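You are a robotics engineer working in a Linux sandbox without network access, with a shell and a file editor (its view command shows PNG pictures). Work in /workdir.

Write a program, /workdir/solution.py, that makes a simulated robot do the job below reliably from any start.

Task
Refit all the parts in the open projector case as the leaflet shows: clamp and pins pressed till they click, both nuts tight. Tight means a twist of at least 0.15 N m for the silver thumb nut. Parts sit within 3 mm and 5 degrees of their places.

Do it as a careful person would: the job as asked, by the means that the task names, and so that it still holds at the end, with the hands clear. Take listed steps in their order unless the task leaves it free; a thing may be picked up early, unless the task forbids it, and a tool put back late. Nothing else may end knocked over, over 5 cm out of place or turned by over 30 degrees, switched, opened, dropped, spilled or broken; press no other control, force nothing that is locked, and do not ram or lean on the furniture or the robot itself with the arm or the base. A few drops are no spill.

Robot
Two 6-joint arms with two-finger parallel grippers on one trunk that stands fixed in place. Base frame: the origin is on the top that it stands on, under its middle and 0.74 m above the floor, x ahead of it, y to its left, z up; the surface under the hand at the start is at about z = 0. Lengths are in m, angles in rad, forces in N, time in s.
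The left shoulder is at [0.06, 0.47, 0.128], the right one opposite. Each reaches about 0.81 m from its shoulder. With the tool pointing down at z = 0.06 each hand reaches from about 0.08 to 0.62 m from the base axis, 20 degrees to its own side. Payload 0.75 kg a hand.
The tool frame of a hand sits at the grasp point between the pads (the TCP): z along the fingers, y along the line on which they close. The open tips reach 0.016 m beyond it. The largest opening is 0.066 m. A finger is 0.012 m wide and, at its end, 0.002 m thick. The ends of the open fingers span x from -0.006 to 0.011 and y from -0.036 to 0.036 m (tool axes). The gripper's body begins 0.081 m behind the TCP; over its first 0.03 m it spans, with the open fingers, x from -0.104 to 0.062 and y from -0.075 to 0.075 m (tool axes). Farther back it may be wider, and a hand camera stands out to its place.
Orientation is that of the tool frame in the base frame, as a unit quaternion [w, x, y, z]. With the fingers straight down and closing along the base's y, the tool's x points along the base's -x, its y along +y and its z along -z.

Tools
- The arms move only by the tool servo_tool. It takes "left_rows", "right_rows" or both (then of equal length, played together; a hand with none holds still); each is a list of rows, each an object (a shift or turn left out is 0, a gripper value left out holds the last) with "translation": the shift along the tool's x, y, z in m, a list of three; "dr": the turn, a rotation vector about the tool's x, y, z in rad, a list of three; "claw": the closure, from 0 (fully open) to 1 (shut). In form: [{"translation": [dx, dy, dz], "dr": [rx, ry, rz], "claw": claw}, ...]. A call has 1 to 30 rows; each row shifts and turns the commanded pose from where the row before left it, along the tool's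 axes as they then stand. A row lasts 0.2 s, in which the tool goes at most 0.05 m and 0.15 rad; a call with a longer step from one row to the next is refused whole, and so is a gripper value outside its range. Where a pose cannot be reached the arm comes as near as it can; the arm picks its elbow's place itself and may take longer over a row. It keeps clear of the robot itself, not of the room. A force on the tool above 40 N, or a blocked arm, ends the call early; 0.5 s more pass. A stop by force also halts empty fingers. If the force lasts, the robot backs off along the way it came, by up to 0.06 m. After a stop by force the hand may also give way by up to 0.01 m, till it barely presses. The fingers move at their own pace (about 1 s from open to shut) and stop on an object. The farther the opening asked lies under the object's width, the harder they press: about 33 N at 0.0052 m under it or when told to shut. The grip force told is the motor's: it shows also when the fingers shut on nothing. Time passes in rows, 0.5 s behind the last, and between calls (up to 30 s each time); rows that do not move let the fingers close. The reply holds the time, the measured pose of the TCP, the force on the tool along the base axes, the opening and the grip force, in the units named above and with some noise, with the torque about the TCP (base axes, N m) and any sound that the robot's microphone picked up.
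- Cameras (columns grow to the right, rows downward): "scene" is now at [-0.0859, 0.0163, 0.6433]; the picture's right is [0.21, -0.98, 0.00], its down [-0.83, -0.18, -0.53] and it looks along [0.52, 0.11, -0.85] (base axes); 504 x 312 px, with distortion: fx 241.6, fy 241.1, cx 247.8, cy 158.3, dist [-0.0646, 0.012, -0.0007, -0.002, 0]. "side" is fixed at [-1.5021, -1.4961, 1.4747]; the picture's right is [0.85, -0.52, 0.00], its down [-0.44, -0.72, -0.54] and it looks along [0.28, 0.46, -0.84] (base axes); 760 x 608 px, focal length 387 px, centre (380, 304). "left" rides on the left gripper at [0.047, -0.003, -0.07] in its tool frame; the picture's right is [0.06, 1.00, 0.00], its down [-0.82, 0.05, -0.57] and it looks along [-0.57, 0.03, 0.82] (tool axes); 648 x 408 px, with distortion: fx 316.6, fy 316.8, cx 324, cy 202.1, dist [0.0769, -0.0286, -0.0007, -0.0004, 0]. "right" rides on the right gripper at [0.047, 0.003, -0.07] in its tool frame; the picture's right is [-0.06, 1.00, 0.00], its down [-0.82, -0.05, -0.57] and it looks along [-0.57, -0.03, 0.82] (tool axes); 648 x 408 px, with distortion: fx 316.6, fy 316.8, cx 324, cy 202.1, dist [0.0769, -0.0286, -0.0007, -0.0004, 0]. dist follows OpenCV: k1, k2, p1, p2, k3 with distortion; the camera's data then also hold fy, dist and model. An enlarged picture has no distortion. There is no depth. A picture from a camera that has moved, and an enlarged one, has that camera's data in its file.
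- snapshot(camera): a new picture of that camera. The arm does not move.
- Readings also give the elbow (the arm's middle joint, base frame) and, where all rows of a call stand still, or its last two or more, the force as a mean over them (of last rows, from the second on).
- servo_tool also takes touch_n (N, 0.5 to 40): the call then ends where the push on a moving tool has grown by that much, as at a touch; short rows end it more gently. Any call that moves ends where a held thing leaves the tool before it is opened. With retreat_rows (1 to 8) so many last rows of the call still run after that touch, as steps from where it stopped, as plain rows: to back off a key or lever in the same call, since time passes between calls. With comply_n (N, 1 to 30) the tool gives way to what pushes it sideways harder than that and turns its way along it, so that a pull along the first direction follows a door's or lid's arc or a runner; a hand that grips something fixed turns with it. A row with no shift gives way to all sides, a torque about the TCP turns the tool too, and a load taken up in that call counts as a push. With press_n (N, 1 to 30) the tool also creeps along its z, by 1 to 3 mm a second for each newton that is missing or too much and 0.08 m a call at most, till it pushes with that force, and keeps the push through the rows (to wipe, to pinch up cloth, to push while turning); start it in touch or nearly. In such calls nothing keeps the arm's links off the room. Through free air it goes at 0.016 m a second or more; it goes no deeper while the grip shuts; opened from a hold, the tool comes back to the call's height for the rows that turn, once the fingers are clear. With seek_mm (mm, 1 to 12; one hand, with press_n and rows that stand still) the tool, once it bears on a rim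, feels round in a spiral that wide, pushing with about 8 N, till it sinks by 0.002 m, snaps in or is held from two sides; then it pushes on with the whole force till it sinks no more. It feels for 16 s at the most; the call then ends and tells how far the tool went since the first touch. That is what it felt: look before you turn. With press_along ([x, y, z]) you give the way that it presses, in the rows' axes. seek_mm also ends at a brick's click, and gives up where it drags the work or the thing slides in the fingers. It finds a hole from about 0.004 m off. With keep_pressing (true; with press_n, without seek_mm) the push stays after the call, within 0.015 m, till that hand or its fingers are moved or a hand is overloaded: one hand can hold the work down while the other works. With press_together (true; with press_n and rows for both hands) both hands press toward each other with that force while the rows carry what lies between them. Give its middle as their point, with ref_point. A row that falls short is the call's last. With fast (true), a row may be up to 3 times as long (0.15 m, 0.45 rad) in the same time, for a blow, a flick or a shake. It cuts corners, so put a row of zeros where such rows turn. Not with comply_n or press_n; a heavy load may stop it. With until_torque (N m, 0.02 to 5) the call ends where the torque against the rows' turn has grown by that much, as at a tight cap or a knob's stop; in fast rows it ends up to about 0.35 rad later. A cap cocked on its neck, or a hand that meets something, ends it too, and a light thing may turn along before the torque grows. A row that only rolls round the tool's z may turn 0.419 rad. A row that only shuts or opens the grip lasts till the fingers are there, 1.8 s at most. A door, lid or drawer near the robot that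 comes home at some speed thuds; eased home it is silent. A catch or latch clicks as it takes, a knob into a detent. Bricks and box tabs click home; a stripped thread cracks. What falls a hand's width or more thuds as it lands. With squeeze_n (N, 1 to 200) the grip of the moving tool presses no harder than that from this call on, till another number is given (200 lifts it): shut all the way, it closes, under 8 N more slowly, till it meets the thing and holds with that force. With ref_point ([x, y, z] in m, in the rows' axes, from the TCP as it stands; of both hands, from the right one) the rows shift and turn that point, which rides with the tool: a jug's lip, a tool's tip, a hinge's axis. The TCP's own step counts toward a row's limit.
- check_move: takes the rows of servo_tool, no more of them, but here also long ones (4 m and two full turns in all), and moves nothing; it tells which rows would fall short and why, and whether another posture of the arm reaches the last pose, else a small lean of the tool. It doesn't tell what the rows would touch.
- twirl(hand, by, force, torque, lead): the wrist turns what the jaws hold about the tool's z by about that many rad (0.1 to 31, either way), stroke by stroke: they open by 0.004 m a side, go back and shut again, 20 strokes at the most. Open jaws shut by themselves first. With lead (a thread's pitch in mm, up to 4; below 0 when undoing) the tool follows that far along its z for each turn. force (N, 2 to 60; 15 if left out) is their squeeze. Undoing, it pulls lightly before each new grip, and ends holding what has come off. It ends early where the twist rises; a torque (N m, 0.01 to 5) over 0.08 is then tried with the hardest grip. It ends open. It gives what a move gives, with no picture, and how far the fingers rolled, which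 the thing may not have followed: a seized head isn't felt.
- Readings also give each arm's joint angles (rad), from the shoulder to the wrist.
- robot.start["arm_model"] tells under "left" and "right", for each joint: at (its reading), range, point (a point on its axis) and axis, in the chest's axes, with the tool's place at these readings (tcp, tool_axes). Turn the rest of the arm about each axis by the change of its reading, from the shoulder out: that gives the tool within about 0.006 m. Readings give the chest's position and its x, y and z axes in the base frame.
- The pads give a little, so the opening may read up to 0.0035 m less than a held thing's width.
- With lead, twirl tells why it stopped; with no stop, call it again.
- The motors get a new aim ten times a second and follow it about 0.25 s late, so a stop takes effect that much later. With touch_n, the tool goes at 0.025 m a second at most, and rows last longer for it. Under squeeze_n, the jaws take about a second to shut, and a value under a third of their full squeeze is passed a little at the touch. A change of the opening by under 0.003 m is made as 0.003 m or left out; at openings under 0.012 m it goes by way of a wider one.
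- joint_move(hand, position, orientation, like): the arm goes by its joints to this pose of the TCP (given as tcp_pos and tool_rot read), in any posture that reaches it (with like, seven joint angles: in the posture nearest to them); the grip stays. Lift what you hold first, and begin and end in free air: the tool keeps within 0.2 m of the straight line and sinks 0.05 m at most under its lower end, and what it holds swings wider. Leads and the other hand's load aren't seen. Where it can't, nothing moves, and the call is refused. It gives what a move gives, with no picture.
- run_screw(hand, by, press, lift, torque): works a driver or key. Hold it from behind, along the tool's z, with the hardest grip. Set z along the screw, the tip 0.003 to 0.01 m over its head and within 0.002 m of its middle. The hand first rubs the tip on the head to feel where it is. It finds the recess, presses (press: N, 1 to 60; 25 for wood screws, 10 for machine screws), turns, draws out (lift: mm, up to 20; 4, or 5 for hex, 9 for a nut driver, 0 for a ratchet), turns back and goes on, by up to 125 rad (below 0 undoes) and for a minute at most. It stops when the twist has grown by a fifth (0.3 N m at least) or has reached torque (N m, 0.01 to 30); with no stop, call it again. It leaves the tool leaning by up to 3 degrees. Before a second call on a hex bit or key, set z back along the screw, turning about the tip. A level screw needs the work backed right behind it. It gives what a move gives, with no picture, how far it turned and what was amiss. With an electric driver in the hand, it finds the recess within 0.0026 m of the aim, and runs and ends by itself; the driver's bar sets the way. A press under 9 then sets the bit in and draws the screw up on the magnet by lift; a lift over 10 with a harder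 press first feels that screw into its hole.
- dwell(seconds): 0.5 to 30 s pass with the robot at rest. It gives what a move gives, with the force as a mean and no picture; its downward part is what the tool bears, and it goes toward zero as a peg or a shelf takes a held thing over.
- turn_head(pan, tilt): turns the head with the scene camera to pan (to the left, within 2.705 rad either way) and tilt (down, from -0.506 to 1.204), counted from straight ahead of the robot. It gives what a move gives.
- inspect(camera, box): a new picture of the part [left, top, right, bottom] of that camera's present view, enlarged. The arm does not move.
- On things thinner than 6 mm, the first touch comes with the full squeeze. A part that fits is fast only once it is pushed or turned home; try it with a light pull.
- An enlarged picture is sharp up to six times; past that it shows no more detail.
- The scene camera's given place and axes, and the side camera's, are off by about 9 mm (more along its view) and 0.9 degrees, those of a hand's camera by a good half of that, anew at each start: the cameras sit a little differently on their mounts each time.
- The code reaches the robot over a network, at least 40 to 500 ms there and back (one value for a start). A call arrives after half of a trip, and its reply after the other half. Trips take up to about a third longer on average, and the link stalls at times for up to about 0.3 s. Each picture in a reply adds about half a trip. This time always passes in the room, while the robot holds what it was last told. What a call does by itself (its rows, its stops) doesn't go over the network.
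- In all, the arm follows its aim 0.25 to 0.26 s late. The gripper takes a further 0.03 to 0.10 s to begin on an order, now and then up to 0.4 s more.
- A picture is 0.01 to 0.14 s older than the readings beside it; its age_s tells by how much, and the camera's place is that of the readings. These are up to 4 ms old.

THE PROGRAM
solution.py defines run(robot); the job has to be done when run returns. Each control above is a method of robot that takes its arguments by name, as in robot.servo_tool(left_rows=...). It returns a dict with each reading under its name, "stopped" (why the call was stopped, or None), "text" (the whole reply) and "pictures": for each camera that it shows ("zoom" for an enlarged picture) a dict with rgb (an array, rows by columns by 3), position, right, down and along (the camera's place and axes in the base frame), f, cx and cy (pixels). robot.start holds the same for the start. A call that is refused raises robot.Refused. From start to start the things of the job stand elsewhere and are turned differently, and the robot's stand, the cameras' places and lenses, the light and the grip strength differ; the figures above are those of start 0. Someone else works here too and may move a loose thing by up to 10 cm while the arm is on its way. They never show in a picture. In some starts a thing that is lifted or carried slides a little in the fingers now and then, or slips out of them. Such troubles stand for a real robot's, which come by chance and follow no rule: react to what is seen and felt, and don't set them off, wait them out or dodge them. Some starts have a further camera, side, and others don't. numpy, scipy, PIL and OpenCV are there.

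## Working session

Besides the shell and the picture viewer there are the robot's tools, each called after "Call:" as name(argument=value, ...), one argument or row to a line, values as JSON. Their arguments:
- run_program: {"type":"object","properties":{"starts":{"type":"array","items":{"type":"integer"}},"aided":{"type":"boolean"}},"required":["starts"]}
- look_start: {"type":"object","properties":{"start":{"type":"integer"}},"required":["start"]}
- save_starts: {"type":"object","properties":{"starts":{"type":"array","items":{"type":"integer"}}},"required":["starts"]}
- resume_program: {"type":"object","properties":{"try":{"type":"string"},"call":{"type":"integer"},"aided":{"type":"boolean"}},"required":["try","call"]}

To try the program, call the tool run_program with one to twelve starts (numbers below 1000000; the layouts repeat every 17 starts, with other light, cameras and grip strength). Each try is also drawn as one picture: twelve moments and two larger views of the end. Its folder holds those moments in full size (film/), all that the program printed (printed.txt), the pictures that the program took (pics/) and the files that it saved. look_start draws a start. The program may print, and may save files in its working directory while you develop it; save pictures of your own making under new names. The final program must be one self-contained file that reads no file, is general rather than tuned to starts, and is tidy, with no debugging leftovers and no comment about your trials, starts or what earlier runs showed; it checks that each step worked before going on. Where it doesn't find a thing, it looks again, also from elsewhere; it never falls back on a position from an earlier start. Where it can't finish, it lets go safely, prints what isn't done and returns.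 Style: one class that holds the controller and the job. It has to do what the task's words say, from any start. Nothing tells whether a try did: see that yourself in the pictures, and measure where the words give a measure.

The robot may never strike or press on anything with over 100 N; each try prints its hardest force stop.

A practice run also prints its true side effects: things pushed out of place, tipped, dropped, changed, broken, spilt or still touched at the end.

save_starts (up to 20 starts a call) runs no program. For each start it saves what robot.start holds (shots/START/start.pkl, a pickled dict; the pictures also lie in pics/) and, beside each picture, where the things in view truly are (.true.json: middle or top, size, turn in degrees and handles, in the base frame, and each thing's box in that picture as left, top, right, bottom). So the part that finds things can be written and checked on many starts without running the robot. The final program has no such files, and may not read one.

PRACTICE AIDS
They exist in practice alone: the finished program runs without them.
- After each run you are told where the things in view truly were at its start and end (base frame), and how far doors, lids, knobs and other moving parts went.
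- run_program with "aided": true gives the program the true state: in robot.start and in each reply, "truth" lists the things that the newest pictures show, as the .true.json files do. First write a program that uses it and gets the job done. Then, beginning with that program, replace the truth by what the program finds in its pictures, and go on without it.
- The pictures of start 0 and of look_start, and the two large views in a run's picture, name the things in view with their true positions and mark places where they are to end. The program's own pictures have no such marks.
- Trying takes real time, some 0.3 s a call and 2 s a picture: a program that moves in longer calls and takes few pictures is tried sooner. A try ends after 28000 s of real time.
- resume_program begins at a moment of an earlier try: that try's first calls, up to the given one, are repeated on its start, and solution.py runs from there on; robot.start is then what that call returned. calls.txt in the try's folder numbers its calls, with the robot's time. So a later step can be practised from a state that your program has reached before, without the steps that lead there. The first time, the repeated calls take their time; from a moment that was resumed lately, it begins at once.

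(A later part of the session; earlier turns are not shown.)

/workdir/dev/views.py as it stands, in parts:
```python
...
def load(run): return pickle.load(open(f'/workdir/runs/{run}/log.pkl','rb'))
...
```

```bash
cd /workdir/dev; cat job3.py; cat trace.txt e1.txt; cat st.py pf2.py; grep -n -A14 "^def pin_shape\|^def nut_shape" scenery.py
```

```text
    # ------------------------------------------------------------ planning

    def grasps(self, kind):
        """The ways to hold a kind of part, each with the tool's pose in the part's frame."""
        if kind.grasps is None:
            kind.grasps, turns = [], np.array(kind.symmetries)
            for (middle, axis, width, past, cost), k, side in itertools.product(kind.grips, range(16), (1, -1)):
                along = rotation_of(axis * k * np.pi / 8) @ (Y if axis is Z else -Z)
                R = np.c_[np.cross(side * axis, along), side * axis, along]
                T = pose(R, middle + past * along - R @ (TIP * (0, 1, 1) if kind.fixing == 'thread' else TIP))
                if any(np.abs(turns @ T - other.T).max((1, 2)).min() < 0.1 for other in kind.grasps):
                    continue
                if all(self.hand_room(T @ shift(0, 0, -back), width + 2.5, kind.cloud, 1) > 0.3 for back in (0, 9, 20)):
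                    kind.grasps.append(Thing(T=T, middle=np.array(middle, float), axis=axis, width=width, cost=cost))
        return kind.grasps

    def stance(self, arm, grasp, poses, points, taking, lift=HOVER):
        """The best way for an arm to take a part from, or leave it in, one of several poses; None if there is none."""
        options = []
        for P in poses:
            T = P @ grasp.T
            q = self.reach(arm, T) if T[2, 2] < -0.62 and abs(T[2, 1]) < 0.5 else None
            if q is not None:
                cost = 7 * (1 + T[2, 2]) + 5 * T[2, 1] ** 2 + 4 * max(0, 0.9 - q[2]) + 0.04 * q[5] ** 2
                options.append((cost, P, T, q))
        best = None
        for cost, P, T, q in sorted(options, key=lambda option: option[0]):
            if best and cost + 1 > best.cost:
                break
            backs = [T @ shift(0, 0, -back) for back in (14, 32, HOVER)] if taking else []
            ups = [shift(0, 0, up) @ T for up in (10, 24, 42, lift)]
            joints = [self.reach(arm, each, q, 0.06) for each in backs + ups]
            if any(each is None for each in joints):
                continue
            for slack in (15, 8) if taking else (7,):
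                gap, room = float(np.clip(grasp.width + slack, 13, OPEN)), 12
                for each in [q] + joints:
                    room = self.room(arm, each, gap, points, room) if room > 1.5 else room
                total = cost + grasp.cost + 12 / max(room, 0.1) + 1.5 * (taking and slack < 15)
                if not taking:
                    total += 2 * (1 - min(1, 3 * self.in_sight(arm, joints[1], apply(self.case.T, self.case.cloud[::40]))))
                if room > 1.5 and (best is None or total < best.cost):
                    best = Record(cost=total, arm=arm, grasp=grasp, P=P, T=T, gap=gap, lift=lift)
        return best

    def seat(self, arm, grasp, part, points):
        """The best stance for putting a part in its place."""
        if part.kind.fixing == 'thread' and abs(grasp.T[2, 2]) < 0.985:
            return None
        place = self.case.T @ part.place
        cloud = apply(place, part.kind.cloud)
        lift = max(within(points, np.r_[cloud, cloud + 70 * Z], 12)[:, 2].max() + 12 - cloud[:, 2].min(), 42)
        return self.stance(arm, grasp, [place @ S for S in part.kind.symmetries], points, False, lift)

    def free_spots(self, part, points):
        """A few places to put a part down: where both arms get at it, and near to where it is."""
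        grid = np.array(list(itertools.product(range(100, 600, 15), range(-330, 560, 15), [0])), float)
        room = cKDTree(thinned(points[points[:, 2] < 90], 4)[:, :2]).query(grid[:, :2])[0]
        room -= np.linalg.norm(np.ptp(apply(part.kind.rests[0], part.kind.model.corners), axis=0)[:2]) / 2
        cramp = 250 / np.clip(room, 0.1, 45) + 1e4 * ((room < 3) | ~self.on_table(grid, 90))
        far = np.max([np.linalg.norm(grid[:, :2] - arm.shoulder[:2], axis=1) for arm in self.arms], axis=0)
        spots = []
        for cost in [np.maximum(far, 520) / 3] * 4 + [np.linalg.norm(grid - part.T[:3, 3], axis=1) / 6]:
            taken = sum(1e4 * (np.linalg.norm(grid - spot, axis=1) < 45) for spot in spots)
            if (cramp + taken).min() < 1e4:
                spots.append(grid[(cost + cramp + taken).argmin()])
        return spots

    def laying(self, arm, grasp, kind, spot, points):
        """The best stance for putting a part down at a spot."""
        rest = shift(*-apply(kind.rests[0], kind.model.middle) * (1, 1, 0)) @ kind.rests[0]
        S = min(kind.symmetries, key=lambda S: (rest @ S @ grasp.T)[2, 2])
        return self.stance(arm, grasp, [shift(*spot) @ turn('z', a) @ rest @ S for a in range(0, 360, 30)], points, False)

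    def meeting(self, giver, grasp, other, kind, points):
        """The best way for the other arm to take a part over, with the grasp `other`; None if there is none."""
        taker, gaps = self.other(giver), [float(np.clip(g.width + 11, 13, OPEN)) for g in (grasp, other)]
        options = sorted(kind.symmetries, key=lambda S: abs(grasp.T[:3, 2] @ S[:3, :3] @ other.T[:3, 2] + 0.2))
        for S in options[:12]:
            tools, room = (grasp.T, S @ other.T), 7
            if tools[0][:3, 2] @ tools[1][:3, 2] > 0.1:
                continue
            for k, back in itertools.product((1, 0), (0, 12, 30)):
                still = apply(tools[1 - k], self.hand_cloud((other, grasp)[k].width))
                room = self.hand_room(tools[k] @ shift(0, 0, -back), gaps[k], still, room) if room > 2 else room
            if room <= 2:
                continue
            left, right = (T[:3, 2] for T in tools[::1 if giver is self.arms[0] else -1])
            across = unit(right - left)
            up = -unit(left + right) if left @ right > -0.99 else tools[0][:3, 0]
            facing = pose(np.array([np.cross(across, up), across, up])) @ shift(*-(tools[0] + tools[1])[:3, 3] / 2)
            for cost, place in self.meeting_places():
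                P = place @ facing
                joints = [self.reach(arm, P @ T @ shift(0, 0, -back), margin=0.13)
                          for arm, T in zip((giver, taker), tools) for back in (0, HOVER)]
                if all(q is not None for q in joints) and all(self.room(arm, q, OPEN, points, 22) >= 22 for arm, q in
                                                              zip((giver, giver, taker, taker), joints)):
                    return Record(cost=cost + other.cost + 14 / room, arm=taker, grasp=other, P=P @ S, gap=gaps[1],
                                  T=P @ tools[1], giving=P @ tools[0], release=gaps[0])
        return None

    def meeting_places(self):
        """Where two hands may meet, the best first: low, and not over the case."""
        places = []
        for x, y, z, pitch in itertools.product((200, 280, 360), (0, -70, 70), (95, 150), (0, 30, -30, 60, -60)):
            outside = (np.abs(apply(inverse(self.case.T), (x, y, 0)))[:2] - (160, 118)).max()
            cost = z / 80 + abs(y) / 150 + abs(pitch) / 40 + max(0, 45 - outside) / 25
            places.append((cost, shift(x, y, z) @ turn('y', pitch)))
        return sorted(places, key=lambda place: place[0])

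    def plan(self, part):
        """The first of the cheapest steps that bring a part to its place; None if there are none."""
        kind, points = part.kind, self.obstacles([part])
        holder = next((arm for arm in self.arms if arm.part is part), None)
        states = list(itertools.product(self.arms, self.grasps(kind)))
        if holder:
            now = (holder, Thing(T=inverse(holder.hold), width=holder.width, cost=0))
            step = self.seat(*now, part, points)
            if step:
                step.action = self.fit_in
                return step
        seats = {state: self.seat(*state, part, points) for state in states}
        if not any(seats.values()):
            return None
        least = min(seat.cost for seat in seats.values() if seat)
        spots, queue, order, closed = self.free_spots(part, points), [], itertools.count(), set()

        def offer(cost, state, first, action=None, check=None):
            rest = seats[state].cost if seats.get(state) else least + 3 + 9 * (len(state) == 2)
            heapq.heappush(queue, (cost + rest + 2 * bool(check), next(order), cost, state, first, action, check))

        lying_at = {('start',): part.T}
        offer(0, now if holder else ('start',), None)
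        while queue:
            _, _, cost, state, first, action, check = heapq.heappop(queue)
            if state in closed:
                continue
            if check:
                step = check()
                if step:
                    step.action = action
                    lying_at.setdefault(state, step.P)
                    offer(cost + step.cost, state, first or step)
                continue
            closed.add(state)
            if seats.get(state):
                return first
            if len(state) == 1:
                poses = [lying_at[state] @ S for S in kind.symmetries]
                for each in states:
                    offer(cost, each, first, self.pick_up, partial(self.stance, *each, poses, points, True))
                continue
            for k, spot in enumerate(spots):
                offer(cost + 5 + k, (k,), first, self.put_down, partial(self.laying, *state, kind, spot, points))
            for grasp in self.grasps(kind):
                offer(cost + 12, (self.other(state[0]), grasp), first, self.hand_over,
                      partial(self.meeting, *state, grasp, kind, points))
        return None
# ================================================================ development wrapper
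import pickle, time, traceback, os
np.set_printoptions(precision=1, suppress=True, linewidth=200)
LOG = open('trace.txt', 'w', buffering=1)
os.makedirs('ov', exist_ok=True)


class Proxy:
    def __init__(self, robot, start, n):
        self.real, self.start, self.n, self.Refused, self.truth, self.t = robot, start, n, robot.Refused, {}, 0

    def __getattr__(self, name):
        def call(**kw):
            try:
                r = getattr(self.real, name)(**kw)
            except self.Refused as e:
                say('REFUSED', name, str(e)[:200])
                raise
            finally:
                self.n += 1
            self.t = r.get('time_s', self.t)
            for t in r.get('truth', []):
                self.truth[t['name']] = t
            if name != 'inspect':
                self.last = r
                rows = kw.get('left_rows') or kw.get('right_rows')
                hand = kw.get('hand') or ('left' if 'left_rows' in kw else 'right')
                rest = {k: v for k, v in kw.items() if k not in ('left_rows', 'right_rows', 'position', 'orientation', 'hand')}
                words = [l for l in r['text'].splitlines() if l.split(':')[0] not in r and l.strip()]
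                if hand + '_tcp_pos' in r:
                    say('  .', name[:5], hand[0], len(rows) if rows else '', rest or '', np.array(r[hand + '_tcp_pos']) * 1000, 'F', np.array(r[hand + '_ft_force']),
                        'gap %.1f' % (r[hand + '_finger_gap'] * 1000), 'g', r[hand + '_gripper_force'], r['stopped'] or '', ' | '.join(words)[:400],
                        {k: v for k, v in r.items() if 'sound' in k or 'heard' in k} or '')
            return r
        return call


def say(*a):
    print(P.n, '%.0f' % P.t, *[x for x in a if not (isinstance(x, str) and x == '')], file=LOG)


def brief(T):
    s = step_of(T)
    return '%s %s' % (s[:3], np.degrees(s[3:]))


def picture(view, shown, tag):
    im = (255 * (view.rgb / 255.) ** 0.7).astype(np.uint8)
    for (model, T, under), col in zip(shown, ((0, 255, 0), (255, 0, 255), (0, 200, 255))):
        for u in outline(view, model, T, under, gap=4).uv:
            x, y = np.round(u).astype(int)
            im[y:y + 2, x:x + 2] = col
    cv2.putText(im, tag, (4, 20), 0, 0.7, (255, 255, 0), 2)
    cv2.imwrite(f'ov/{tag}.jpg', im[:, :, ::-1], [1, 88])


ARM = 'command errors covariance sightings sag sense adrift hold q gap width grip'.split()


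class Traced(Refitter):
    def dump(self, tag):
        state = dict(start=self.robot.start, n=P.n, parts=[{k: v for k, v in vars(p).items() if k not in ('kind', 'place', 'name')} for p in self.parts],
                     arms=[({k: v for k, v in vars(a).items() if k not in ('part', 'limbs', 'foot')}, a.part and self.parts.index(a.part), a.foot.T) for a in self.arms],
                     things=[t.T for t in (self.case, self.leaflet, self.rack, self.mat)],
                     rest={k: getattr(self, k) for k in ('walls', 'strange', 'scene', 'casts')})
        pickle.dump(state, open(f'state_{P.n}.pkl', 'wb'))
        say('STATE', tag, *[np.round(a.friction / FRICTION, 1) for a in self.arms])

    def restore(self, state):
        for p, d in zip(self.parts, state['parts']):
            vars(p).update(d)
        for a, (d, k, T) in zip(self.arms, state['arms']):
            vars(a).update(d)
            a.command = d['command']
            a.part, a.foot.T = None if k is None else self.parts[k], T
        for t, T in zip((self.case, self.leaflet, self.rack, self.mat), state['things']):
            t.T = T
        vars(self).update(state['rest'])

    def snap(self, *a):
        view = super().snap(*a)
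        self.seen = getattr(self, 'seen', [])[-3:] + [view]
        pickle.dump((cv2.imencode('.png', view.rgb)[1], view.f, view.centre, view.T, view.cast), open(f'ov/{P.n}.pkl', 'wb'))
        return view

    def plan(self, part):
        self.dump(part.name)
        t = time.time()
        step = super().plan(part)
        say('PLAN', part.name, step and (step.action.__name__, step.arm.hand, 'cost %.1f' % step.cost, 'tilt %.0f' % np.degrees(np.arccos(min(1, -step.T[2, 2]))), 'gap', step.gap), '%.0fs' % (time.time() - t))
        return step

    def sight_case(self, view):
        before = view.T
        case = super().sight_case(view)
        say('case', view.arm.hand[0], 'None' if case is None else 'cam moved %s rest %s' % (brief(inverse(before) @ view.T), brief(inverse(self.case.T) @ case)))
        picture(view, [(self.case.model, self.case.T if case is None else case, self.drawing(view, [self.case]))], f'{P.n}case')
        return case

    def sight_fingers(self, arm):
        ok = super().sight_fingers(arm)
        say('fingers', arm.hand[0], ok, arm.errors[6:9], np.degrees(arm.errors[9:12]))
        view = self.seen[-1]
        view.T = mount_of(arm)
        picture(view, [(m, T, None) for m, T in self.fingers(np.eye(4), 60)], f'{P.n}fingers')
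        return ok

    def look_at(self, arm, part, *a):
        before = part.T
        found = super().look_at(arm, part, *a)
        say('look', part.name, found, '%.2f' % part.quality, brief(inverse(before) @ part.T))
        view = self.seen[-1]
        picture(view, [(part.kind.model, part.T, self.drawing(view, [part]))], f'{P.n}look')
        return found

    def look_at_load(self, arm, *a):
        before, part = arm.hold, arm.part
        found = super().look_at_load(arm, *a)
        say('load %.2f' % found, brief(inverse(shift(*TIP)) @ arm.hold @ inverse(before) @ shift(*TIP)))
        for k, view in enumerate(self.seen[-2:]):
            picture(view, [(part.kind.model, part.T, self.drawing(view, [part]))], f'{P.n}load{k}')
        return found

    def check_place(self, arm, part):
        r = super().check_place(arm, part)
        say('PLACED', part.name, part.done, np.round(r, 2).tolist(), self.true_miss(part))
        for k, view in enumerate(self.seen[-2:]):
            if part.T is not None:
                picture(view, [(part.kind.model, part.T, self.drawing(view, [part]))], f'{P.n}place{k}')

    def true_miss(self, part):
        return ''

    def complain(self, trouble):
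        say('TROUBLE', trouble)

    def track_case(self, view):
        before = self.case.T
        super().track_case(view)
        if before is not self.case.T:
            say('CASE MOVED', brief(inverse(before) @ self.case.T))

    def look_round(self, wanted):
        say('LOOK ROUND, missing', [p.name for p in self.parts if p.T is None])
        super().look_round(wanted)
        say('LOOKED ROUND, missing', [p.name for p in self.parts if p.T is None])

    def whole_view(self):
        view = super().whole_view()
        pickle.dump((cv2.imencode('.png', view.rgb)[1], view.f, view.centre, view.T, view.cast), open(f'ov/{P.n}.pkl', 'wb'))
        return view

    def slide(self, arm, T, *a, **k):
        reply = super().slide(arm, T, *a, **k)
        say('  miss', self.miss(arm, T), 'deg %.1f' % angle(T, tool_at(arm, arm.q)))
        return reply


def begin(robot, resume=None):
    global P
    if resume:
        state = pickle.load(open(resume, 'rb'))
        P = Proxy(robot, state['start'], state['n'])
        job = Traced(P)
        job.restore(state)
    else:
        P = Proxy(robot, robot.start, 0)
        job = Traced(P)
    return job


def run(robot):
    job = begin(robot, RESUME)
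    try:
        main(job)
    except Exception:
        say(traceback.format_exc())
        print(traceback.format_exc()[-90:])
    job.dump('end')


RESUME = None


def main(job):
    if not RESUME:
        job.get_ready()
    for arm in job.arms:
        say('ARM', arm.hand, np.degrees(arm.errors[:6]), arm.errors[6:9], np.degrees(arm.errors[9:12]), arm.errors[12:15], np.degrees(arm.errors[15:]))
    for part in job.parts:
        job.refit(part)
    for arm in job.arms:
        job.park(arm)
import pickle,glob,sys
import core
from core import *
np.set_printoptions(precision=1,suppress=True,linewidth=200)
def rdir(run): return glob.glob(f'/workdir/runs/{run}*')[0] if '_' not in str(run) else f'/workdir/runs/{run}'
def job(run,n=None):
    import __main__
    fs=sorted(int(f.split('_')[-1][:-4]) for f in glob.glob(rdir(run)+'/state_*.pkl')); k=fs[-1] if n is None else max(f for f in fs if f<=n)
    state=pickle.load(open(f'{rdir(run)}/state_{k}.pkl','rb')); J=Refitter(Record(start=state['start'],Refused=Exception))
    for p,d in zip(J.parts,state['parts']): vars(p).update(d)
    for a,(d,k,T) in zip(J.arms,state['arms']): vars(a).update(d); a.part,a.foot.T=None if k is None else J.parts[k],T
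    for t,T in zip((J.case,J.leaflet,J.rack,J.mat),state['things']): t.T=T
    vars(J).update(state['rest']); return J
def view(run,n,arm=None):
    png,f,c,T,cast=pickle.load(open(f'{rdir(run)}/ov/{n}.pkl','rb')); v=make_view(cv2.imdecode(png,1),f,c,T,cast); v.arm=arm; return v
def brief(T):
    s=step_of(T); return '%s %s'%(s[:3],np.degrees(s[3:]))
from st import *
from views import overlay,montage,bright
import core,inspect
src=inspect.getsource(core.build).replace("edge_of=which)","edge_of=which, ends=edges[which,:2], share=share)"); exec(src,vars(core))
def shape_fit(make,th,sig,items,reaches=(10,6,5,4,4,3)):
    """items: [views, unders, T, covariance]; every view has its own doubt"""
    th=np.array(th,float); th0=th.copy(); n=len(th); nv=sum(len(i[0]) for i in items); N=n+6*len(items)+2*nv
    T0=[i[2] for i in items]; off=np.zeros(2*nv)
    for reach in reaches:
        m=core.build(make(th),.5); D=[(np.concatenate([c for c,_,_ in make(th+1e-3*e)])-m.corners)/1e-3 for e in np.eye(n)]
        prior=np.zeros((N,N)); prior[:n,:n]=np.diag(np.array(sig,float)**-2); drift=np.r_[th-th0,np.zeros(6*len(items)),off]; rows=[]; j=0
        for k,(vs,us,T,C) in enumerate(items):
            s=slice(n+6*k,n+6*k+6); prior[s,s]=np.linalg.inv(C); drift[s]=step_of(inverse(T0[k])@T)
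            for v,u in zip(vs,us):
                o=n+6*len(items)+2*j; prior[o,o]=prior[o+1,o+1]=v.doubt**-2; l=outline(v,m,T,u)
                if len(l.uv):
                    S=slopes(v,T,l.points,l.across); sc=v.f/apply(inverse(v.T)@T,l.points)[:,2]; J=np.zeros((len(S),N)); J[:,s]=S; J[:,o:o+2]=l.across*sc[:,None]
                    e,sh=m.ends[l.index],m.share[l.index][:,None]
                    for a in range(n): J[:,a]=(S[:,:3]*(D[a][e[:,0]]*(1-sh)+D[a][e[:,1]]*sh)).sum(1)
                    l.uv=l.uv+sc[:,None]*off[2*j:2*j+2]; rows.append((J,*edges_near(v,l,reach),3*(.15*sc)**2))
                j+=1
        J,pl,st,no=map(np.concatenate,zip(*rows)); step,I=settle_edges(J,pl,st,no,prior,drift,np.geomspace(reach/2.2,.8,12))
        th=th+step[:n]; off=off+step[n+6*len(items):]
        for k,i in enumerate(items): i[2]=i[2]@nudge(step[n+6*k:n+6*k+6])
    print(np.round(th,2).tolist(),np.round(np.sqrt(np.diag(np.linalg.inv(I))[:n]),2).tolist()); return th,core.build(make(th),.5)
def crop(v,c,w,things,under=None,r2=200):
    uv=pixels(v,[c])[0]; k=r2/(w*v.f/apply(inverse(v.T),c)[2])
    im=overlay(v,things,under,k=k,rgb=cv2.resize(bright(v.rgb,.7),None,fx=k,fy=k,interpolation=cv2.INTER_CUBIC),gap=3)
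    im=np.pad(im,((r2,r2),(r2,r2),(0,0))); x,y=np.clip(uv*k,0,np.array(im.shape[1::-1])-2*r2).astype(int); return im[y:y+2*r2,x:x+2*r2]
def hv(J,run,n,k,part,doubt=.001):
    a=J.arms[k]; v=view(run,n,a); v.doubt=doubt; q=readings_for(a,v.T@inverse(mount_of(a)))
    if q is not None: a.q=q
    return v,J.drawing(v,[part])
146:def pin_shape():
147-    return lathe([(0.8, -9.9), (2.2, -8.1), (2.2, 0), (6.7, 0), (6.7, 1.7), (5.9, 3.3), (5.9, 12), (6.8, 13.1),
148-                  (6.8, 14.9), (6.4, 15.3)], (94, 46, 98), sides=32)
149-
150-
151-def cover_shape():
152-    shape = box(-48, 48, -57, 57, 0, 2.5, BLACK) + box(-29.5, 29.5, -5, 5, 2.5, 18.5, BLACK)
153-    return shape + mirrored(rod(3.7, 0, 2.55, MIRROR, (0, 47), sides=16), 'y')
154-
155-
156:def nut_shape():
157-    return lathe([(2.55, 0), (12, 0), (12, 10.4), (11.4, 11), (2.55, 11)], MIRROR, hollow=True, sides=32)
158-
159-
160-# ---------------------------------------------------------------- the robot
161-
162-DARK = (48, 42, 36)
163-TIP = np.array([2.8, 0, 16.5])
164-
165-
166-def finger_shape(back=-52):
167-    """The finger on the tool's +y side with the gripper shut, as far back as asked: a tip, two struts with a hole
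168-    between them, and a carriage."""
169-    def section(x0, x1, z):
170-        inner, outer = (16.5 - z) * 0.102, min(1.4 + (16.5 - z) * 0.447, 25.8)
```

```bash
cd /workdir/dev; cat job2.py; sed -n 100,145p scenery.py
```

```text
    # ------------------------------------------------------------ keeping clear

    def obstacles(self, without=(), arm=None):
        """Points on all things that lie or stand about, and on an arm if one is given. They are set a little
        low, so that the fingertips may come close to what a part lies on."""
        things = [self.case, self.leaflet, self.rack, self.mat, *self.fixtures]
        clouds = [apply(thing.T, thing.cloud) for thing in things if thing.T is not None] + [self.strange]
        held = [each.part for each in self.arms]
        clouds += [apply(part.T, part.kind.cloud) for part in self.parts
                   if part.T is not None and part not in without and (part not in held or arm and part is arm.part)]
        if arm:
            clouds += [apply(T, limb.cloud) for limb, T in self.limbs(arm, arm.q)[:3]]
            clouds.append(apply(tool_at(arm, arm.q), self.hand_cloud(arm.gap)))
        points = np.concatenate(clouds) - (0, 0, 2)
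        return points[points[:, 2] > 0].astype(np.float32)

    def hand_cloud(self, gap):
        finger = self.finger.cloud + (0, gap / 2, 0)
        return np.r_[finger, finger * (1, -1, 1), self.palm.cloud]

    def hand_room(self, T, gap, points, most):
        """How far a hand at T stays from points; its body is given more room than its fingers."""
        local = apply(inverse(T), within(points, apply(T, self.palm.box), most + 6))
        most = distance(self.palm.solid, local, most + 6) - 6
        local[:, 1] = np.abs(local[:, 1]) - gap / 2
        return distance(self.finger.solid, local, most) if most > 0 else most

    def open_room(self, corners):
        """How far points stay from the table and the walls."""
        return min([corners[:, 2].min() + 2] + [offset - 5 - (corners @ normal).max() for normal, offset in self.walls])

    def room(self, arm, q, gap, points, most, load=False):
        """How far an arm with these joint readings, and its load if asked for, stays from everything."""
        limbs = self.limbs(arm, q)
        T, finger = limbs[3][1], self.finger.model.corners + (0, gap / 2, 0)
        most = min(most, self.open_room(apply(T, np.r_[finger, finger * (1, -1, 1), self.palm.model.corners])))
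        if most > 0:
            most = self.hand_room(T, gap, points, most)
        if most > 0:
            most = self.hand_room(T, gap, np.concatenate([apply(F, limb.cloud) for limb, F in limbs[:2]]), most)
        bodies = [(limb.model, limb.solid, F) for limb, F in limbs[1:3]]
        if load and arm.part:
            bodies.append((arm.part.kind.model, arm.part.kind.solid, T @ arm.hold))
        for model, solid, F in bodies:
            if most > 0:
                corners = apply(F, model.corners)
                near = within(points, corners, most)
                if model is arm.limbs[1].model:
                    near = near[near[:, 2] > 85]
                most = distance(solid, apply(inverse(F), near), min(most, self.open_room(corners)))
        return most

    def reach(self, arm, T, near=None, margin=0.1):
        """Joint readings for a tool pose that the arm can take with ease, or None."""
        q = readings_for(arm, T, near)
        if q is None or (q < arm.limits[:, 0] + margin).any() or (q > arm.limits[:, 1] - margin).any():
            return None
        return q if q[2] > 0.3 + 2 * margin and q[4] > 0.15 + 2 * margin else None

    def way(self, arm, goal):
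        """Joint readings along a free way to the goal."""
        points = self.obstacles(arm=self.other(arm))

        def room(q):
            return self.room(arm, q, arm.gap, points, 18, load=True)

        def free(a, b):
            length = np.linalg.norm((b - a) * (480, 480, 380, 200, 240, 130))
            ends, count = (0.7 * room(a) - 1, 0.7 * room(b) - 1), int(length / 22) + 2
            shares = sorted(np.arange(1, count) / count, key=lambda s: abs(s - 0.5))
            return all(room(a + (b - a) * s) >= min(16, ends[0] + 0.08 * s * length, ends[1] + 0.08 * (1 - s) * length)
                       for s in shares)

        def higher(q, lift):
            T = tool_at(arm, q)
            inward = unit((arm.shoulder - T[:3, 3]) * (1, 1, 0))
            options = [self.reach(arm, shift(*(Z + pull * inward) * lift) @ T, q, 0.03) for pull in (0, 0.5, 1.2)]
            return next((option for option in options if option is not None and room(option) > 5), q)

        if free(arm.q, goal):
            return [goal]
        for attempt in range(60):
            lift = (30, 60, 100, 160)[attempt % 4]
            stops = [higher(arm.q, lift), higher(goal, lift)]
            if attempt > 3:
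                middle = (stops[0] + stops[1]) / 2 + self.random.normal(0, (0.3, 0.2, 0.2, 0.2, 0.2, 0.8))
                middle = self.reach(arm, tool_at(arm, middle))
                if middle is None or room(middle) < 16:
                    continue
                stops.insert(1, middle)
            if all(free(a, b) for a, b in zip([arm.q] + stops, stops + [goal])):
                return stops + [goal]
        raise Trouble(f'the {arm.hand} arm finds no free way')

    # ------------------------------------------------------------ moving

    def run_through(self, arm, path, free=True, **options):
        """Plays one row for each of the joint readings in a path. The command leads each joint by its friction
        and its sag; both are learnt from the moves that end in free air."""
        commands, start, turning, before = [arm.command], arm.q, arm.q, arm.sense
        for q in path:
            moving = np.abs(q - turning) > np.where((q - turning) * arm.sense > 0, 0, 0.0014)
            arm.sense, turning = np.where(moving, np.sign(q - turning), arm.sense), np.where(moving, q, turning)
            aim = np.clip(turning - arm.sag + arm.friction * arm.sense, *arm.limits.T)
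            commands.append(links(arm, aim)[5])
        rows = []
        for a, b in zip(commands, commands[1:]):
            step = step_of(inverse(a) @ b)
            count = int(max(np.linalg.norm(step[:3]) / 49, np.linalg.norm(step[3:]) / 0.147)) + 1
            part_turn = rotation_of(step[3:] / count)
            rows += [{'translation': (np.linalg.matrix_power(part_turn.T, k) @ step[:3] / count / 1000).tolist(),
                      'dr': (step[3:] / count).tolist()} for k in range(count)]
        arm.command = commands[-1]
        for first in range(0, len(rows), 30):
            reply = self.servo(arm, rows[first:first + 30], **options)
        if free:
            if np.abs(turning - start).max() < 0.15:
                overshoot = (arm.q - turning) * arm.sense * (before * arm.sense < 0)
                arm.friction = np.clip(arm.friction - 0.25 * overshoot, 0.3 * FRICTION, 1.6 * FRICTION)
            arm.sag = arm.q - aim + arm.friction * arm.sense
        return reply

    def servo(self, arm, rows, **options):
        reply = self.call('servo_tool', **{f'{arm.hand}_rows': rows}, **options)
        if reply['stopped'] or options:
            self.lose_track(arm)
        if reply['stopped'] and not options:
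            raise Trouble(f'the {arm.hand} arm was stopped: {reply["stopped"]}')
        return reply

    def lose_track(self, arm):
        """After a call that has set the arm's command by itself."""
        arm.command, arm.sag, arm.sense, arm.adrift = links(arm, arm.q)[5], np.zeros(6), np.zeros(6), True

    def regain_track(self, arm):
        T = links(arm, arm.q - SAG)[5]
        try:
            self.call('joint_move', hand=arm.hand, position=(T[:3, 3] / 1000).tolist(),
                      orientation=np.roll(Rotation.from_matrix(T[:3, :3]).as_quat(), 1).tolist())
            arm.command, arm.sag, arm.sense, arm.adrift = T, SAG.copy(), np.zeros(6), False
        except self.robot.Refused:
            pass

    def travel(self, arm, goal):
        """Takes an arm through free air to joint readings."""
        if arm.adrift:
            self.regain_track(arm)
        stops = [arm.q] + self.way(arm, goal)
        dense = np.concatenate([np.linspace(a, b, 24, endpoint=False) for a, b in zip(stops, stops[1:])] + [[goal]])
        poses = [links(arm, q)[5] for q in dense]
        lengths = [max(np.linalg.norm(a[:3, 3] - b[:3, 3]), 5.4 * angle(a, b)) + 1e-6 for a, b in zip(poses, poses[1:])]
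        along = np.r_[0, np.cumsum(lengths)]
        self.run_through(arm, np.array([np.interp(paced(along[-1], 42), along, joint) for joint in dense.T]).T)

    def slide(self, arm, T, pace=7.0, free=True, early=0.6, **options):
        """Takes the tool to T in a straight line; what it has to do sideways is done in the early share of it."""
        start = tool_at(arm, arm.q)
        way, twist = T[:3, 3] - start[:3, 3], vector_of(start[:3, :3].T @ T[:3, :3])
        length, q, path = max(np.linalg.norm(way), 200 * np.linalg.norm(twist), 0.1), arm.q, []
        main = max((Z, T[:3, 2]), key=lambda axis: abs(way @ axis))
        for share in paced(length, pace) / length:
            soon = min(1.0, share / early)
            place = start[:3, 3] + way * soon + main * (way @ main) * (share - soon)
            q = self.reach(arm, pose(start[:3, :3] @ rotation_of(twist * soon), place), q, 0.0)
            if q is None:
                raise Trouble(f'the {arm.hand} arm cannot go on in a line')
            path.append(q)
        return self.run_through(arm, path, free, **options)

    def miss(self, arm, T, point=TIP):
        """How far a point of the tool is from where it would be with the tool at T."""
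        return apply(T, point) - apply(tool_at(arm, arm.q), point)

    def settle(self, arm, T, tolerance, point=TIP, pace=7.0):
        """Takes the tool to T through free air, till a point of it is that near sideways."""
        self.slide(arm, T, pace)
        for _ in range(4):
            miss = self.miss(arm, T, point)
            if np.hypot(*miss[:2]) < tolerance and abs(miss[2]) < 4:
                return
            self.slide(arm, shift(0, 0, -miss[2] if abs(miss[2]) < 4 else 0) @ T, pace)

    def open_to(self, arm, gap):
        if abs(gap - arm.gap) > 1.5:
            self.servo(arm, [{'claw': float(np.clip(1 - gap / OPEN, 0, 1))}])

    def parking(self, arm):
        return self.reach(arm, shift(300, np.sign(arm.shoulder[1]) * 435, 300) @ DOWN)

    def park(self, arm):
        if np.abs(arm.q - self.parking(arm)).max() > 0.15:
            self.travel(arm, self.parking(arm))

    # ------------------------------------------------------------ getting to know the arms

    def calibrate_arm(self, arm):
        """Learns where a hand's camera sits, from its fingers, and the arm's errors, from views of the case."""
        self.park(self.other(arm))
        points, views = self.obstacles(arm=self.other(arm)), []
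        for _ in range(2500):
            q = self.viewpoint(arm, apply(self.case.T, (*self.random.uniform(-90, 90, 2), 0)), (170, 480), 50)
            if q is not None and len(views) < 60 and self.in_sight(arm, q, apply(self.case.T, self.case.cloud[::40])) > 0.55 \
                    and self.room(arm, q, OPEN, points, 55) >= 55:
                views.append(q)
        mounted = False
        while views and not (mounted and len(arm.sightings) >= 11):
            weight = np.linalg.inv(spread(0.6, 0.15))
            gains = [np.linalg.slogdet(np.eye(6) + weight @ H @ arm.covariance @ H.T)[1] - 0.25 * np.abs(q - arm.q).sum()
                     for q in views for H in [camera_slopes(arm, q)[1]]]
            self.travel(arm, views.pop(int(np.argmax(gains))))
            mounted = mounted or self.sight_fingers(arm)
            self.sight_case(self.hand_view(arm))
        if not mounted or len(arm.sightings) < 6:
            raise Trouble(f'the {arm.hand} camera does not make out the case')
        arm.foot.T = nudge(arm.errors[12:18]) @ shift(*arm.shoulder[:2], 0)

    def viewpoint(self, arm, target, distances, slant):
        """Joint readings from which the hand's camera looks at a point, chosen at random; None if out of reach."""
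        lean = self.random.uniform(-slant, slant, 2) * (0.7, 1)
        R = turn('z', self.random.uniform(0, 360)) @ DOWN @ turn('y', lean[1] + 12) @ turn('x', lean[0])
        camera = R @ mount_of(arm)
        eye = target - self.random.uniform(*distances) * camera[:3, :3] @ unit((0, -0.2, 1))
        return self.reach(arm, shift(*(eye - camera[:3, 3])) @ R)

    def in_sight(self, arm, q, points):
        """The share of points that lie in the view of the hand's camera."""
        p = apply(inverse(tool_at(arm, q) @ mount_of(arm)), points)
        return np.mean((np.abs(p[:, 0]) < 0.95 * p[:, 2]) & (np.abs(p[:, 1] + 0.1 * p[:, 2]) < 0.5 * p[:, 2]))

    def sight_fingers(self, arm):
        """Learns where a hand's camera sits from two views of its fingers. Tells whether they were made out."""
        views, models = [], []
        for gap in (36, 60):
            self.open_to(arm, gap)
            views.append(self.snap(arm.hand, arm.mount))
            models.append(build(mirrored(moved(finger_shape(-30)[:3], shift(0, arm.gap / 2, 0)), 'y'), 0.4))
        self.open_to(arm, OPEN)
        steps = np.array(list(itertools.product(*[np.arange(-14, 14.1, 1.4)] * 2, range(-27, 28, 3))))
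        starts = [arm.mount @ shift(*-step) @ inverse(arm.mount) for step in search_eye(views, models, steps)[:8]]
        fits = max(([fit([view], model, T, spread(10, 0.7), (10, 6, 4, 3), expected=np.eye(4), rough=0.1)
                     for view, model in zip(views, models)] for T in starts), key=lambda pair: sum(f.score for f in pair))
        if min(found.score for found in fits) < 0.42:
            return False
        for found in fits:
            A = adjoint(inverse(arm.mount) @ found.T)
            arm.sightings.append((None, inverse(found.T) @ arm.mount,
                                  A @ found.covariance @ A.T + spread((0.2, 0.2, 0.7), 0.3)))
        calibrate(arm)
        return True

    def sight_case(self, view):
        """Fits the case in a hand's view and learns from it. Gives the case's pose as that arm has it, or None."""
        arm, model, T = view.arm, self.case.model, self.case.T
        under, H = self.drawing(view, [self.case]), camera_slopes(arm, arm.q)[1]
        A = adjoint(inverse(T) @ view.T)
        covariance = A @ (H @ arm.covariance @ H.T + spread(0.8, 0.3)) @ A.T
        line = outline(view, model, T, under, gap=20)
        if len(line.uv) < 20:
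            return None
        J = slopes(view, T, line.points, line.across)
        doubt, tries = np.sqrt(np.mean(((J @ covariance) * J).sum(1))), [T]
        if doubt > 5:
            rests = [shift(0, 0, z) @ T @ turn('z', a) for z in (-16, 0, 16) for a in range(-8, 9, 2)]
            middle = pixels(view, apply(T, [model.middle]))
            tries += [guess for _, guess in search(view, model, rests, middle, min(3 * doubt, 90))[:3]]
        found = max((fit([view], model, guess, covariance, (16, 10, 6, 4) if doubt > 5 else (10, 5, 4), [under], T, 5)
                     for guess in tries), key=lambda f: f.score)
        if found.score < 0.42:
            return None
        A, seen = adjoint(inverse(view.T) @ found.T), inverse(found.T) @ view.T
        arm.sightings.append((arm.q, T @ seen, A @ found.covariance @ A.T + spread(0.35, 0.12)))
        calibrate(arm)
        view.T = tool_at(arm, arm.q) @ mount_of(arm)
        return view.T @ inverse(seen)
            ((-22, 11, 16.6, 38.6), (22, 26, 7.4, 48), (22, 25.4, 8, 47.4), (-22, 10.4, 17.2, 38))]
    return box(-22, 22, -26, 26, 0, 7, (36, 31, 27)) + loft(ends, MIRROR, closed=True)


def barrel_shape():
    shape = box(-27, 27, -3, 3, 0, 54, BLACK) + rod(23, -84, -3, BLACK, (0, 29), 'y', 48)
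    shape += rod(23.2, -98, -84, (102, 95, 89), (0, 29), 'y', 48)
    return shape + lathe([(19, -98), (23, -98), (20.6, -102), (19, -102)], BLACK, (0, 29), 'y', True, 48)


def clamp_shape():
    outline = [(-30, 0), (-25, 0), (-25, 52.2), (25, 52.2), (25, 0), (30, 0), (30, 61), (-30, 61)]
    return prism(outline, 'y', -7.8, 7.8, (215, 192, 168))


def fan_shape():
    a = np.arange(24) * np.pi / 12
    circle = np.c_[np.cos(a), np.sin(a)]
    square = circle / np.abs(circle).max(1, keepdims=True) * 25
    rings = [np.c_[np.full(24, x), ring + (0, 25)]
             for x, ring in ((-7.5, square), (7.5, square), (7.5, circle * 23.6), (-7.5, circle * 23.6))]
    return loft(rings, BLACK, closed=True) + rod(9, -6, 6, BLACK, (0, 25), 'x', 16)


def power_shape():
    brown = (115, 70, 43)
    shape = box(-2, 2, -29, 29, 17, 52, brown) + box(-4, 4, -29, 29, 0, 17, brown)
    for centre in ((-17, 23), (-7, 23), (-12, 34)):
        shape += rod(4, 2, 11, (52, 50, 76), centre, 'x', 16)
    return shape + box(-11, -2, 6, 22, 20, 34, (220, 180, 30))


def speaker_shape():
    shape = rod(18, 0, 21.4, (54, 48, 42), sides=48) + rod(14.4, 21.4, 22.6, (54, 48, 42), sides=48)
    return shape + lathe([(6, 22.6), (5, 23.2), (3, 23.8), (0.5, 24)], (150, 140, 130))


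def board_shape():
    shape = box(-46, 46, -26, 26, 0, 1.8, (52, 98, 58)) + box(-12, 12, -12, 12, 1.8, 4.5, MIRROR)
    for y in np.linspace(-12, 10.7, 7):
        shape += box(-12, 12, y, y + 1.3, 4.5, 18, MIRROR)
    half = rod(3.1, 0, 1.85, MIRROR, (36, 0), sides=16) + box(14, 32, -21, -16, 1.8, 4.4, (208, 187, 160))
    half += box(16, 28, 13, 22, 1.8, 3, (56, 53, 48))
    return shape + half + moved(half, turn('z', 180))
```

```bash
cd /workdir; ls runs; ls shots | head -20; python - <<'E'
import json,glob
f=sorted(glob.glob('/workdir/shots/0/*scene*.true.json')+glob.glob('/workdir/shots/0/pics/*scene*.true.json'))
d=json.load(open(f[0]))
L=d if isinstance(d,list) else d.get('things')
for t in L:
    if any(k in t['name'] for k in('pin','nut','board','cover','case')): print(json.dumps(t)[:330])
E
awk '$1>=720 && $1<=790' runs/015_start0/trace.txt | cut -c1-170 | grep -v "fingers\|STATE" | head -90
```

```text
002_start6
003_start6
004_start6
005_start6
006_start6
007_start6
008_start6
009_start0
009_start1
009_start2
009_start3
009_start4
009_start5
009_start6
009_start7
009_start8
010_start0
010_start10
010_start9
011_start0
012_start0
013_start0
014_start0
015_start0
fake
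0
1
10
11
12
13
14
15
16
2
3
4
5
6
7
8
9
{"name": "open projector case", "centre": [0.368, 0.125, 0.038], "size": [0.32, 0.236, 0.076], "yaw": -91.0, "tilt": 0, "foot_top_z": [0.0, 0.076], "box": [187, 104, 304, 186]}
{"name": "brown power board", "centre": [0.43, 0.423, 0.01], "size": [0.022, 0.058, 0.052], "yaw": 64.0, "tilt": 90, "foot_top_z": [-0.007, 0.027], "box": [159, 104, 182, 120]}
{"name": "optics cover", "centre": [0.431, -0.122, 0.01], "size": [0.096, 0.114, 0.019], "yaw": -98.0, "tilt": 0, "foot_top_z": [0.0, 0.019], "box": [308, 126, 345, 161]}
{"name": "green main board", "centre": [0.148, -0.073, 0.009], "size": [0.092, 0.052, 0.018], "yaw": 121.0, "tilt": 0, "foot_top_z": [0.0, 0.018], "box": [282, 208, 321, 237]}
720 938 PLAN first pin ('pick_up', 'right', 'cost 4.2', 'tilt 5', 'gap', 19.4) 8s
721 952   . servo l 19 [296.8 447.6 303.3] F [ 4.  -1.   2.9] gap 30.7 g 0.0
722 954   . servo r 1 [ 316.1 -423.7  302. ] F [1.5 1.1 1.3] gap 19.4 g 0.1
723 958   . servo r 20 [184.9  21.   63.3] F [-1.3 -4.6  1.2] gap 19.4 g 0.0
724 958 look first pin True 0.52 [ 0.5 -0.  -0. ] [-0.2  1.6 -0.1]
725 960   . servo r 5 [184.5  16.4  34.6] F [0.3 0.9 2.1] gap 19.4 g 0.1
725 960   miss [2.1 2.2 2.1] deg 0.7
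726 962   . servo r 2 [186.8  18.4  34.2] F [-1.7 -6.2  0.8] gap 19.4 g 0.1
726 962   miss [-0.1 -0.   0.5] deg 0.4
727 962 look first pin True 0.48 [-0.2 -0.  -0. ] [-0.   0.1  0.1]
728 963   . servo r 3 [188.   16.5  22.3] F [0.4 0.4 2.3] gap 19.4 g 0.0
728 963   miss [-0.2  1.5  0.5] deg 0.3
729 964   . servo r 1 [186.8  17.9  21.8] F [-0.6 -5.   2.2] gap 19.4 g 0.0
729 964   miss [0.8 0.  0.5] deg 0.3
730 965   . servo r 3 [188.   16.8  14.4] F [0.9 0.4 2.9] gap 19.4 g 0.1
730 965   miss [0.2 0.9 0.5] deg 0.3
731 966   . servo r 1 [188.1  16.4  13.8] F [-0.2 -1.9  3.9] gap 2.9 g 33.6
732 968   . servo r 2 [188.2  16.4  13.8] F [-1.3 -1.7  4.9] gap 2.9 g 32.8
733 970   . servo r 7 [188.9  18.   69.1] F [ 0.1  0.3 -3.7] gap 2.9 g 33.3
733 970   miss [-1.1 -1.2 -0.3] deg 0.3
735 970 load 0.43 [ 1.1 -0.  -1.3] [-0.   1.7  0.1]
736 970 PLAN first pin ('hand_over', 'left', 'cost 6.0', 'tilt 46', 'gap', 24.4) 3s
737 977   . servo r 14 [207.6  -0.8 142.8] F [ 1.6  6.4 -1.3] gap 2.9 g 33.3
739 977 load 0.54 [-0.1 -0.   0.1] [-0.  -0.1  0.1]
740 979   . servo l 1 [294.9 449.1 302.5] F [ 2.4 -0.4  1.7] gap 24.7 g 0.0
741 984   . servo l 24 [208.   58.9 192. ] F [ 0.4 -0.4  3.8] gap 24.7 g 0.1
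742 984 look first pin True 0.40 [-0.1 -0.1  1.4] [2.9 1.3 0.1]
743 987   . servo l 5 [208.5  34.  175.2] F [-2.4  4.  -0.7] gap 24.7 g 0.0
743 987   miss [-1.1  0.4  0.4] deg 0.2
744 987 look first pin True 0.34 [-0.4  0.4  0.3] [ 3.7  0.8 -4.6]
745 988   . servo l 4 [206.8  23.4 166.4] F [-0.5  2.8 -1.3] gap 24.7 g 0.0
745 988   miss [-0.3 -0.4 -1. ] deg 0.3
746 990   . servo l 6 [207.   19.5 158.1] F [-3.2  4.7 -0.2] gap 24.7 g 0.1
746 990   miss [-0.4 -1.1  0.8] deg 0.2
747 991   . servo l 1 [207.   18.7 158.4] F [0.1 4.9 1.3] gap 11.8 g 33.1
748 992   . servo l 2 [207.1  18.6 158.5] F [-1.4  4.6  1.6] gap 11.8 g 33.3
749 993   . servo r 1 [208.3  -1.9 144.5] F [ 1.1  3.1 -0.6] gap 14.9 g 0.0
750 996   . servo r 8 [209.7 -41.9 184. ] F [ 2.   6.  -1.8] gap 14.9 g 0.0
750 996   miss [-0.5  0.7 -1.3] deg 0.6
751 1000   . servo r 20 [ 320.7 -422.6  302. ] F [ 1.7  0.6 -2.4] gap 14.9 g 0.2
753 1000 load 0.48 [ 0.2  0.1 -0.1] [-0.2  4.5 -0. ]
754 1000 PLAN first pin ('fit_in', 'left', 'cost 2.5', 'tilt 5', 'gap', 20.4) 0s
755 1006   . servo l 13 [321.9 162.7  90.3] F [-3.5  4.7 -0.6] gap 11.8 g 33.0
756 1006 case l cam moved [-0. -0.  0.] [-0.  0. -0.] rest [-0.   0.   0.2] [-0.   0.  -0.1]
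758 1006 load 0.46 [-0.4  0.   0.8] [ 0.6  0.2 -0.1]
759 1009   . servo l 5 [323.1 164.   68. ] F [ 0.5 -0.8  2.4] gap 11.8 g 32.4
759 1009   miss [-0.3 -0.6  0.6] deg 0.2
760 1009 case l cam moved [-0.  0.  0.] [0. 0. 0.] rest [0. 0. 0.] [-0.  -0.1  0. ]
762 1009 load 0.45 [ 0.  -0.1 -0.1] [0.  0.1 0. ]
763 1012   . servo l 3 [322.6 163.5  62.8] F [ 0.8 -1.2  3.3] gap 11.8 g 33.1
763 1012   miss [ 0.1 -0.2 -0.5] deg 0.3
764 1014   . servo l 5 [322.6 161.8  55.9] F [-0.5  1.4  8.4] gap 11.8 g 33.3
764 1014   miss [ 0.1  1.5 -2.5] deg 0.4
765 1015   . servo l 4 [323.1 163.   53. ] F [-3.9  3.7 15.4] gap 11.5 g 33.3
765 1015   miss [-0.5  0.4 -4.6] deg 0.4
766 1017   . servo l 5 [324.1 160.1  51.4] F [-1.1  2.4 15.7] gap 11.5 g 32.7
766 1017   miss [-1.7  3.4 -8. ] deg 1.2
767 1019   . servo l 6 [325.2 158.7  49.6] F [-3.9  2.1 21.9] gap 11.5 g 33.2
767 1019   miss [ -2.8   5.  -11.2] deg 1.6
768 1021   . servo l 7 [325.3 157.9  48.2] F [-4.8  3.1 23.8] gap 11.5 g 33.1
768 1021   miss [ -3.1   5.8 -13.7] deg 2.0
769 1022   . servo l 1 [325.2 157.8  48.3] F [-3.2  0.6  6.3] gap 11.5 g 32.8
769 1022   miss [ 0.   0.  -0.1] deg 0.3
770 1023   . servo l 1 [326.3 157.9  47.7] F [ 0.5 -1.3  1.4] gap 20.6 g 0.1
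771 1025   . servo l 7 [326.5 157.3  88.3] F [ 0.6  0.3 -4.3] gap 20.6 g 0.0
771 1025   miss [-1.2  0.6  2. ] deg 0.4
772 1025 case l cam moved [-0. -0. -0.] [-0. -0. -0.] rest [ 0.   0.  -0.1] [ 0.   0.1 -0.1]
774 1025 PLACED first pin False [0.51, 5.21, 12.07]
775 1025 PLAN first pin ('pick_up', 'left', 'cost 2.2', 'tilt 12', 'gap', 28.4) 3s
776 1030   . servo l 1 [327.1 156.4  90.5] F [ 2.3 -1.7 -1.5] gap 28.6 g 0.0
777 1033   . servo l 10 [330.9 146.6 105.3] F [-4.6  5.8 -0.4] gap 28.6 g 0.0
778 1033 look first pin True 0.47 [0.6 0.8 4.3] [-1.9 -0.5  0.4]
779 1035   . servo l 5 [327.6 154.   77.2] F [ 1.8 -1.5  0.8] gap 28.6 g 0.0
779 1035   miss [ 0.6 -0.4  1.4] deg 0.5
780 1035 look first pin True 0.43 [-0.1 -0.2 -1.9] [0.2 0.2 0. ]
781 1037   . servo l 4 [326.6 155.3  64.9] F [ 0.1 -0.4  2.1] gap 28.6 g 0.0
781 1037   miss [ 0.5  0.7 -1.9] deg 0.3
782 1039   . servo l 4 [325.7 157.8  55.9] F [ 0.3 -0.9  2.2] gap 28.6 g 0.0
782 1039   miss [ 0.7 -0.4 -0.8] deg 0.3
783 1040   . servo l 1 [326.2 158.6  54.8] F [-0.9  0.   5.2] gap 11.8 g 33.4
784 1041   . servo l 2 [326.2 158.6  54.8] F [-0.4  0.   5.3] gap 11.8 g 32.8
785 1043   . servo l 7 [325.9 159.4 109. ] F [ 0.3 -0.1 -4.2] gap 11.8 g 33.4
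785 1043   miss [ 0.3 -0.7  0.8] deg 0.5
787 1043 load 0.47 [-2.7  0.2  4.9] [-0.5 -3.3 -0. ]
788 1043 PLAN first pin ('fit_in', 'left', 'cost 1.4', 'tilt 3', 'gap', 20.4) 0s
789 1047   . servo l 8 [324. 163.  96.] F [ 4.6 -6.2 -0.3] gap 11.8 g 32.8
790 1047 case l cam moved [-0.  0.  0.] [0. 0. 0.] rest [ 0.1 -0.1  0.1] [-0.  -0.1  0. ]
```

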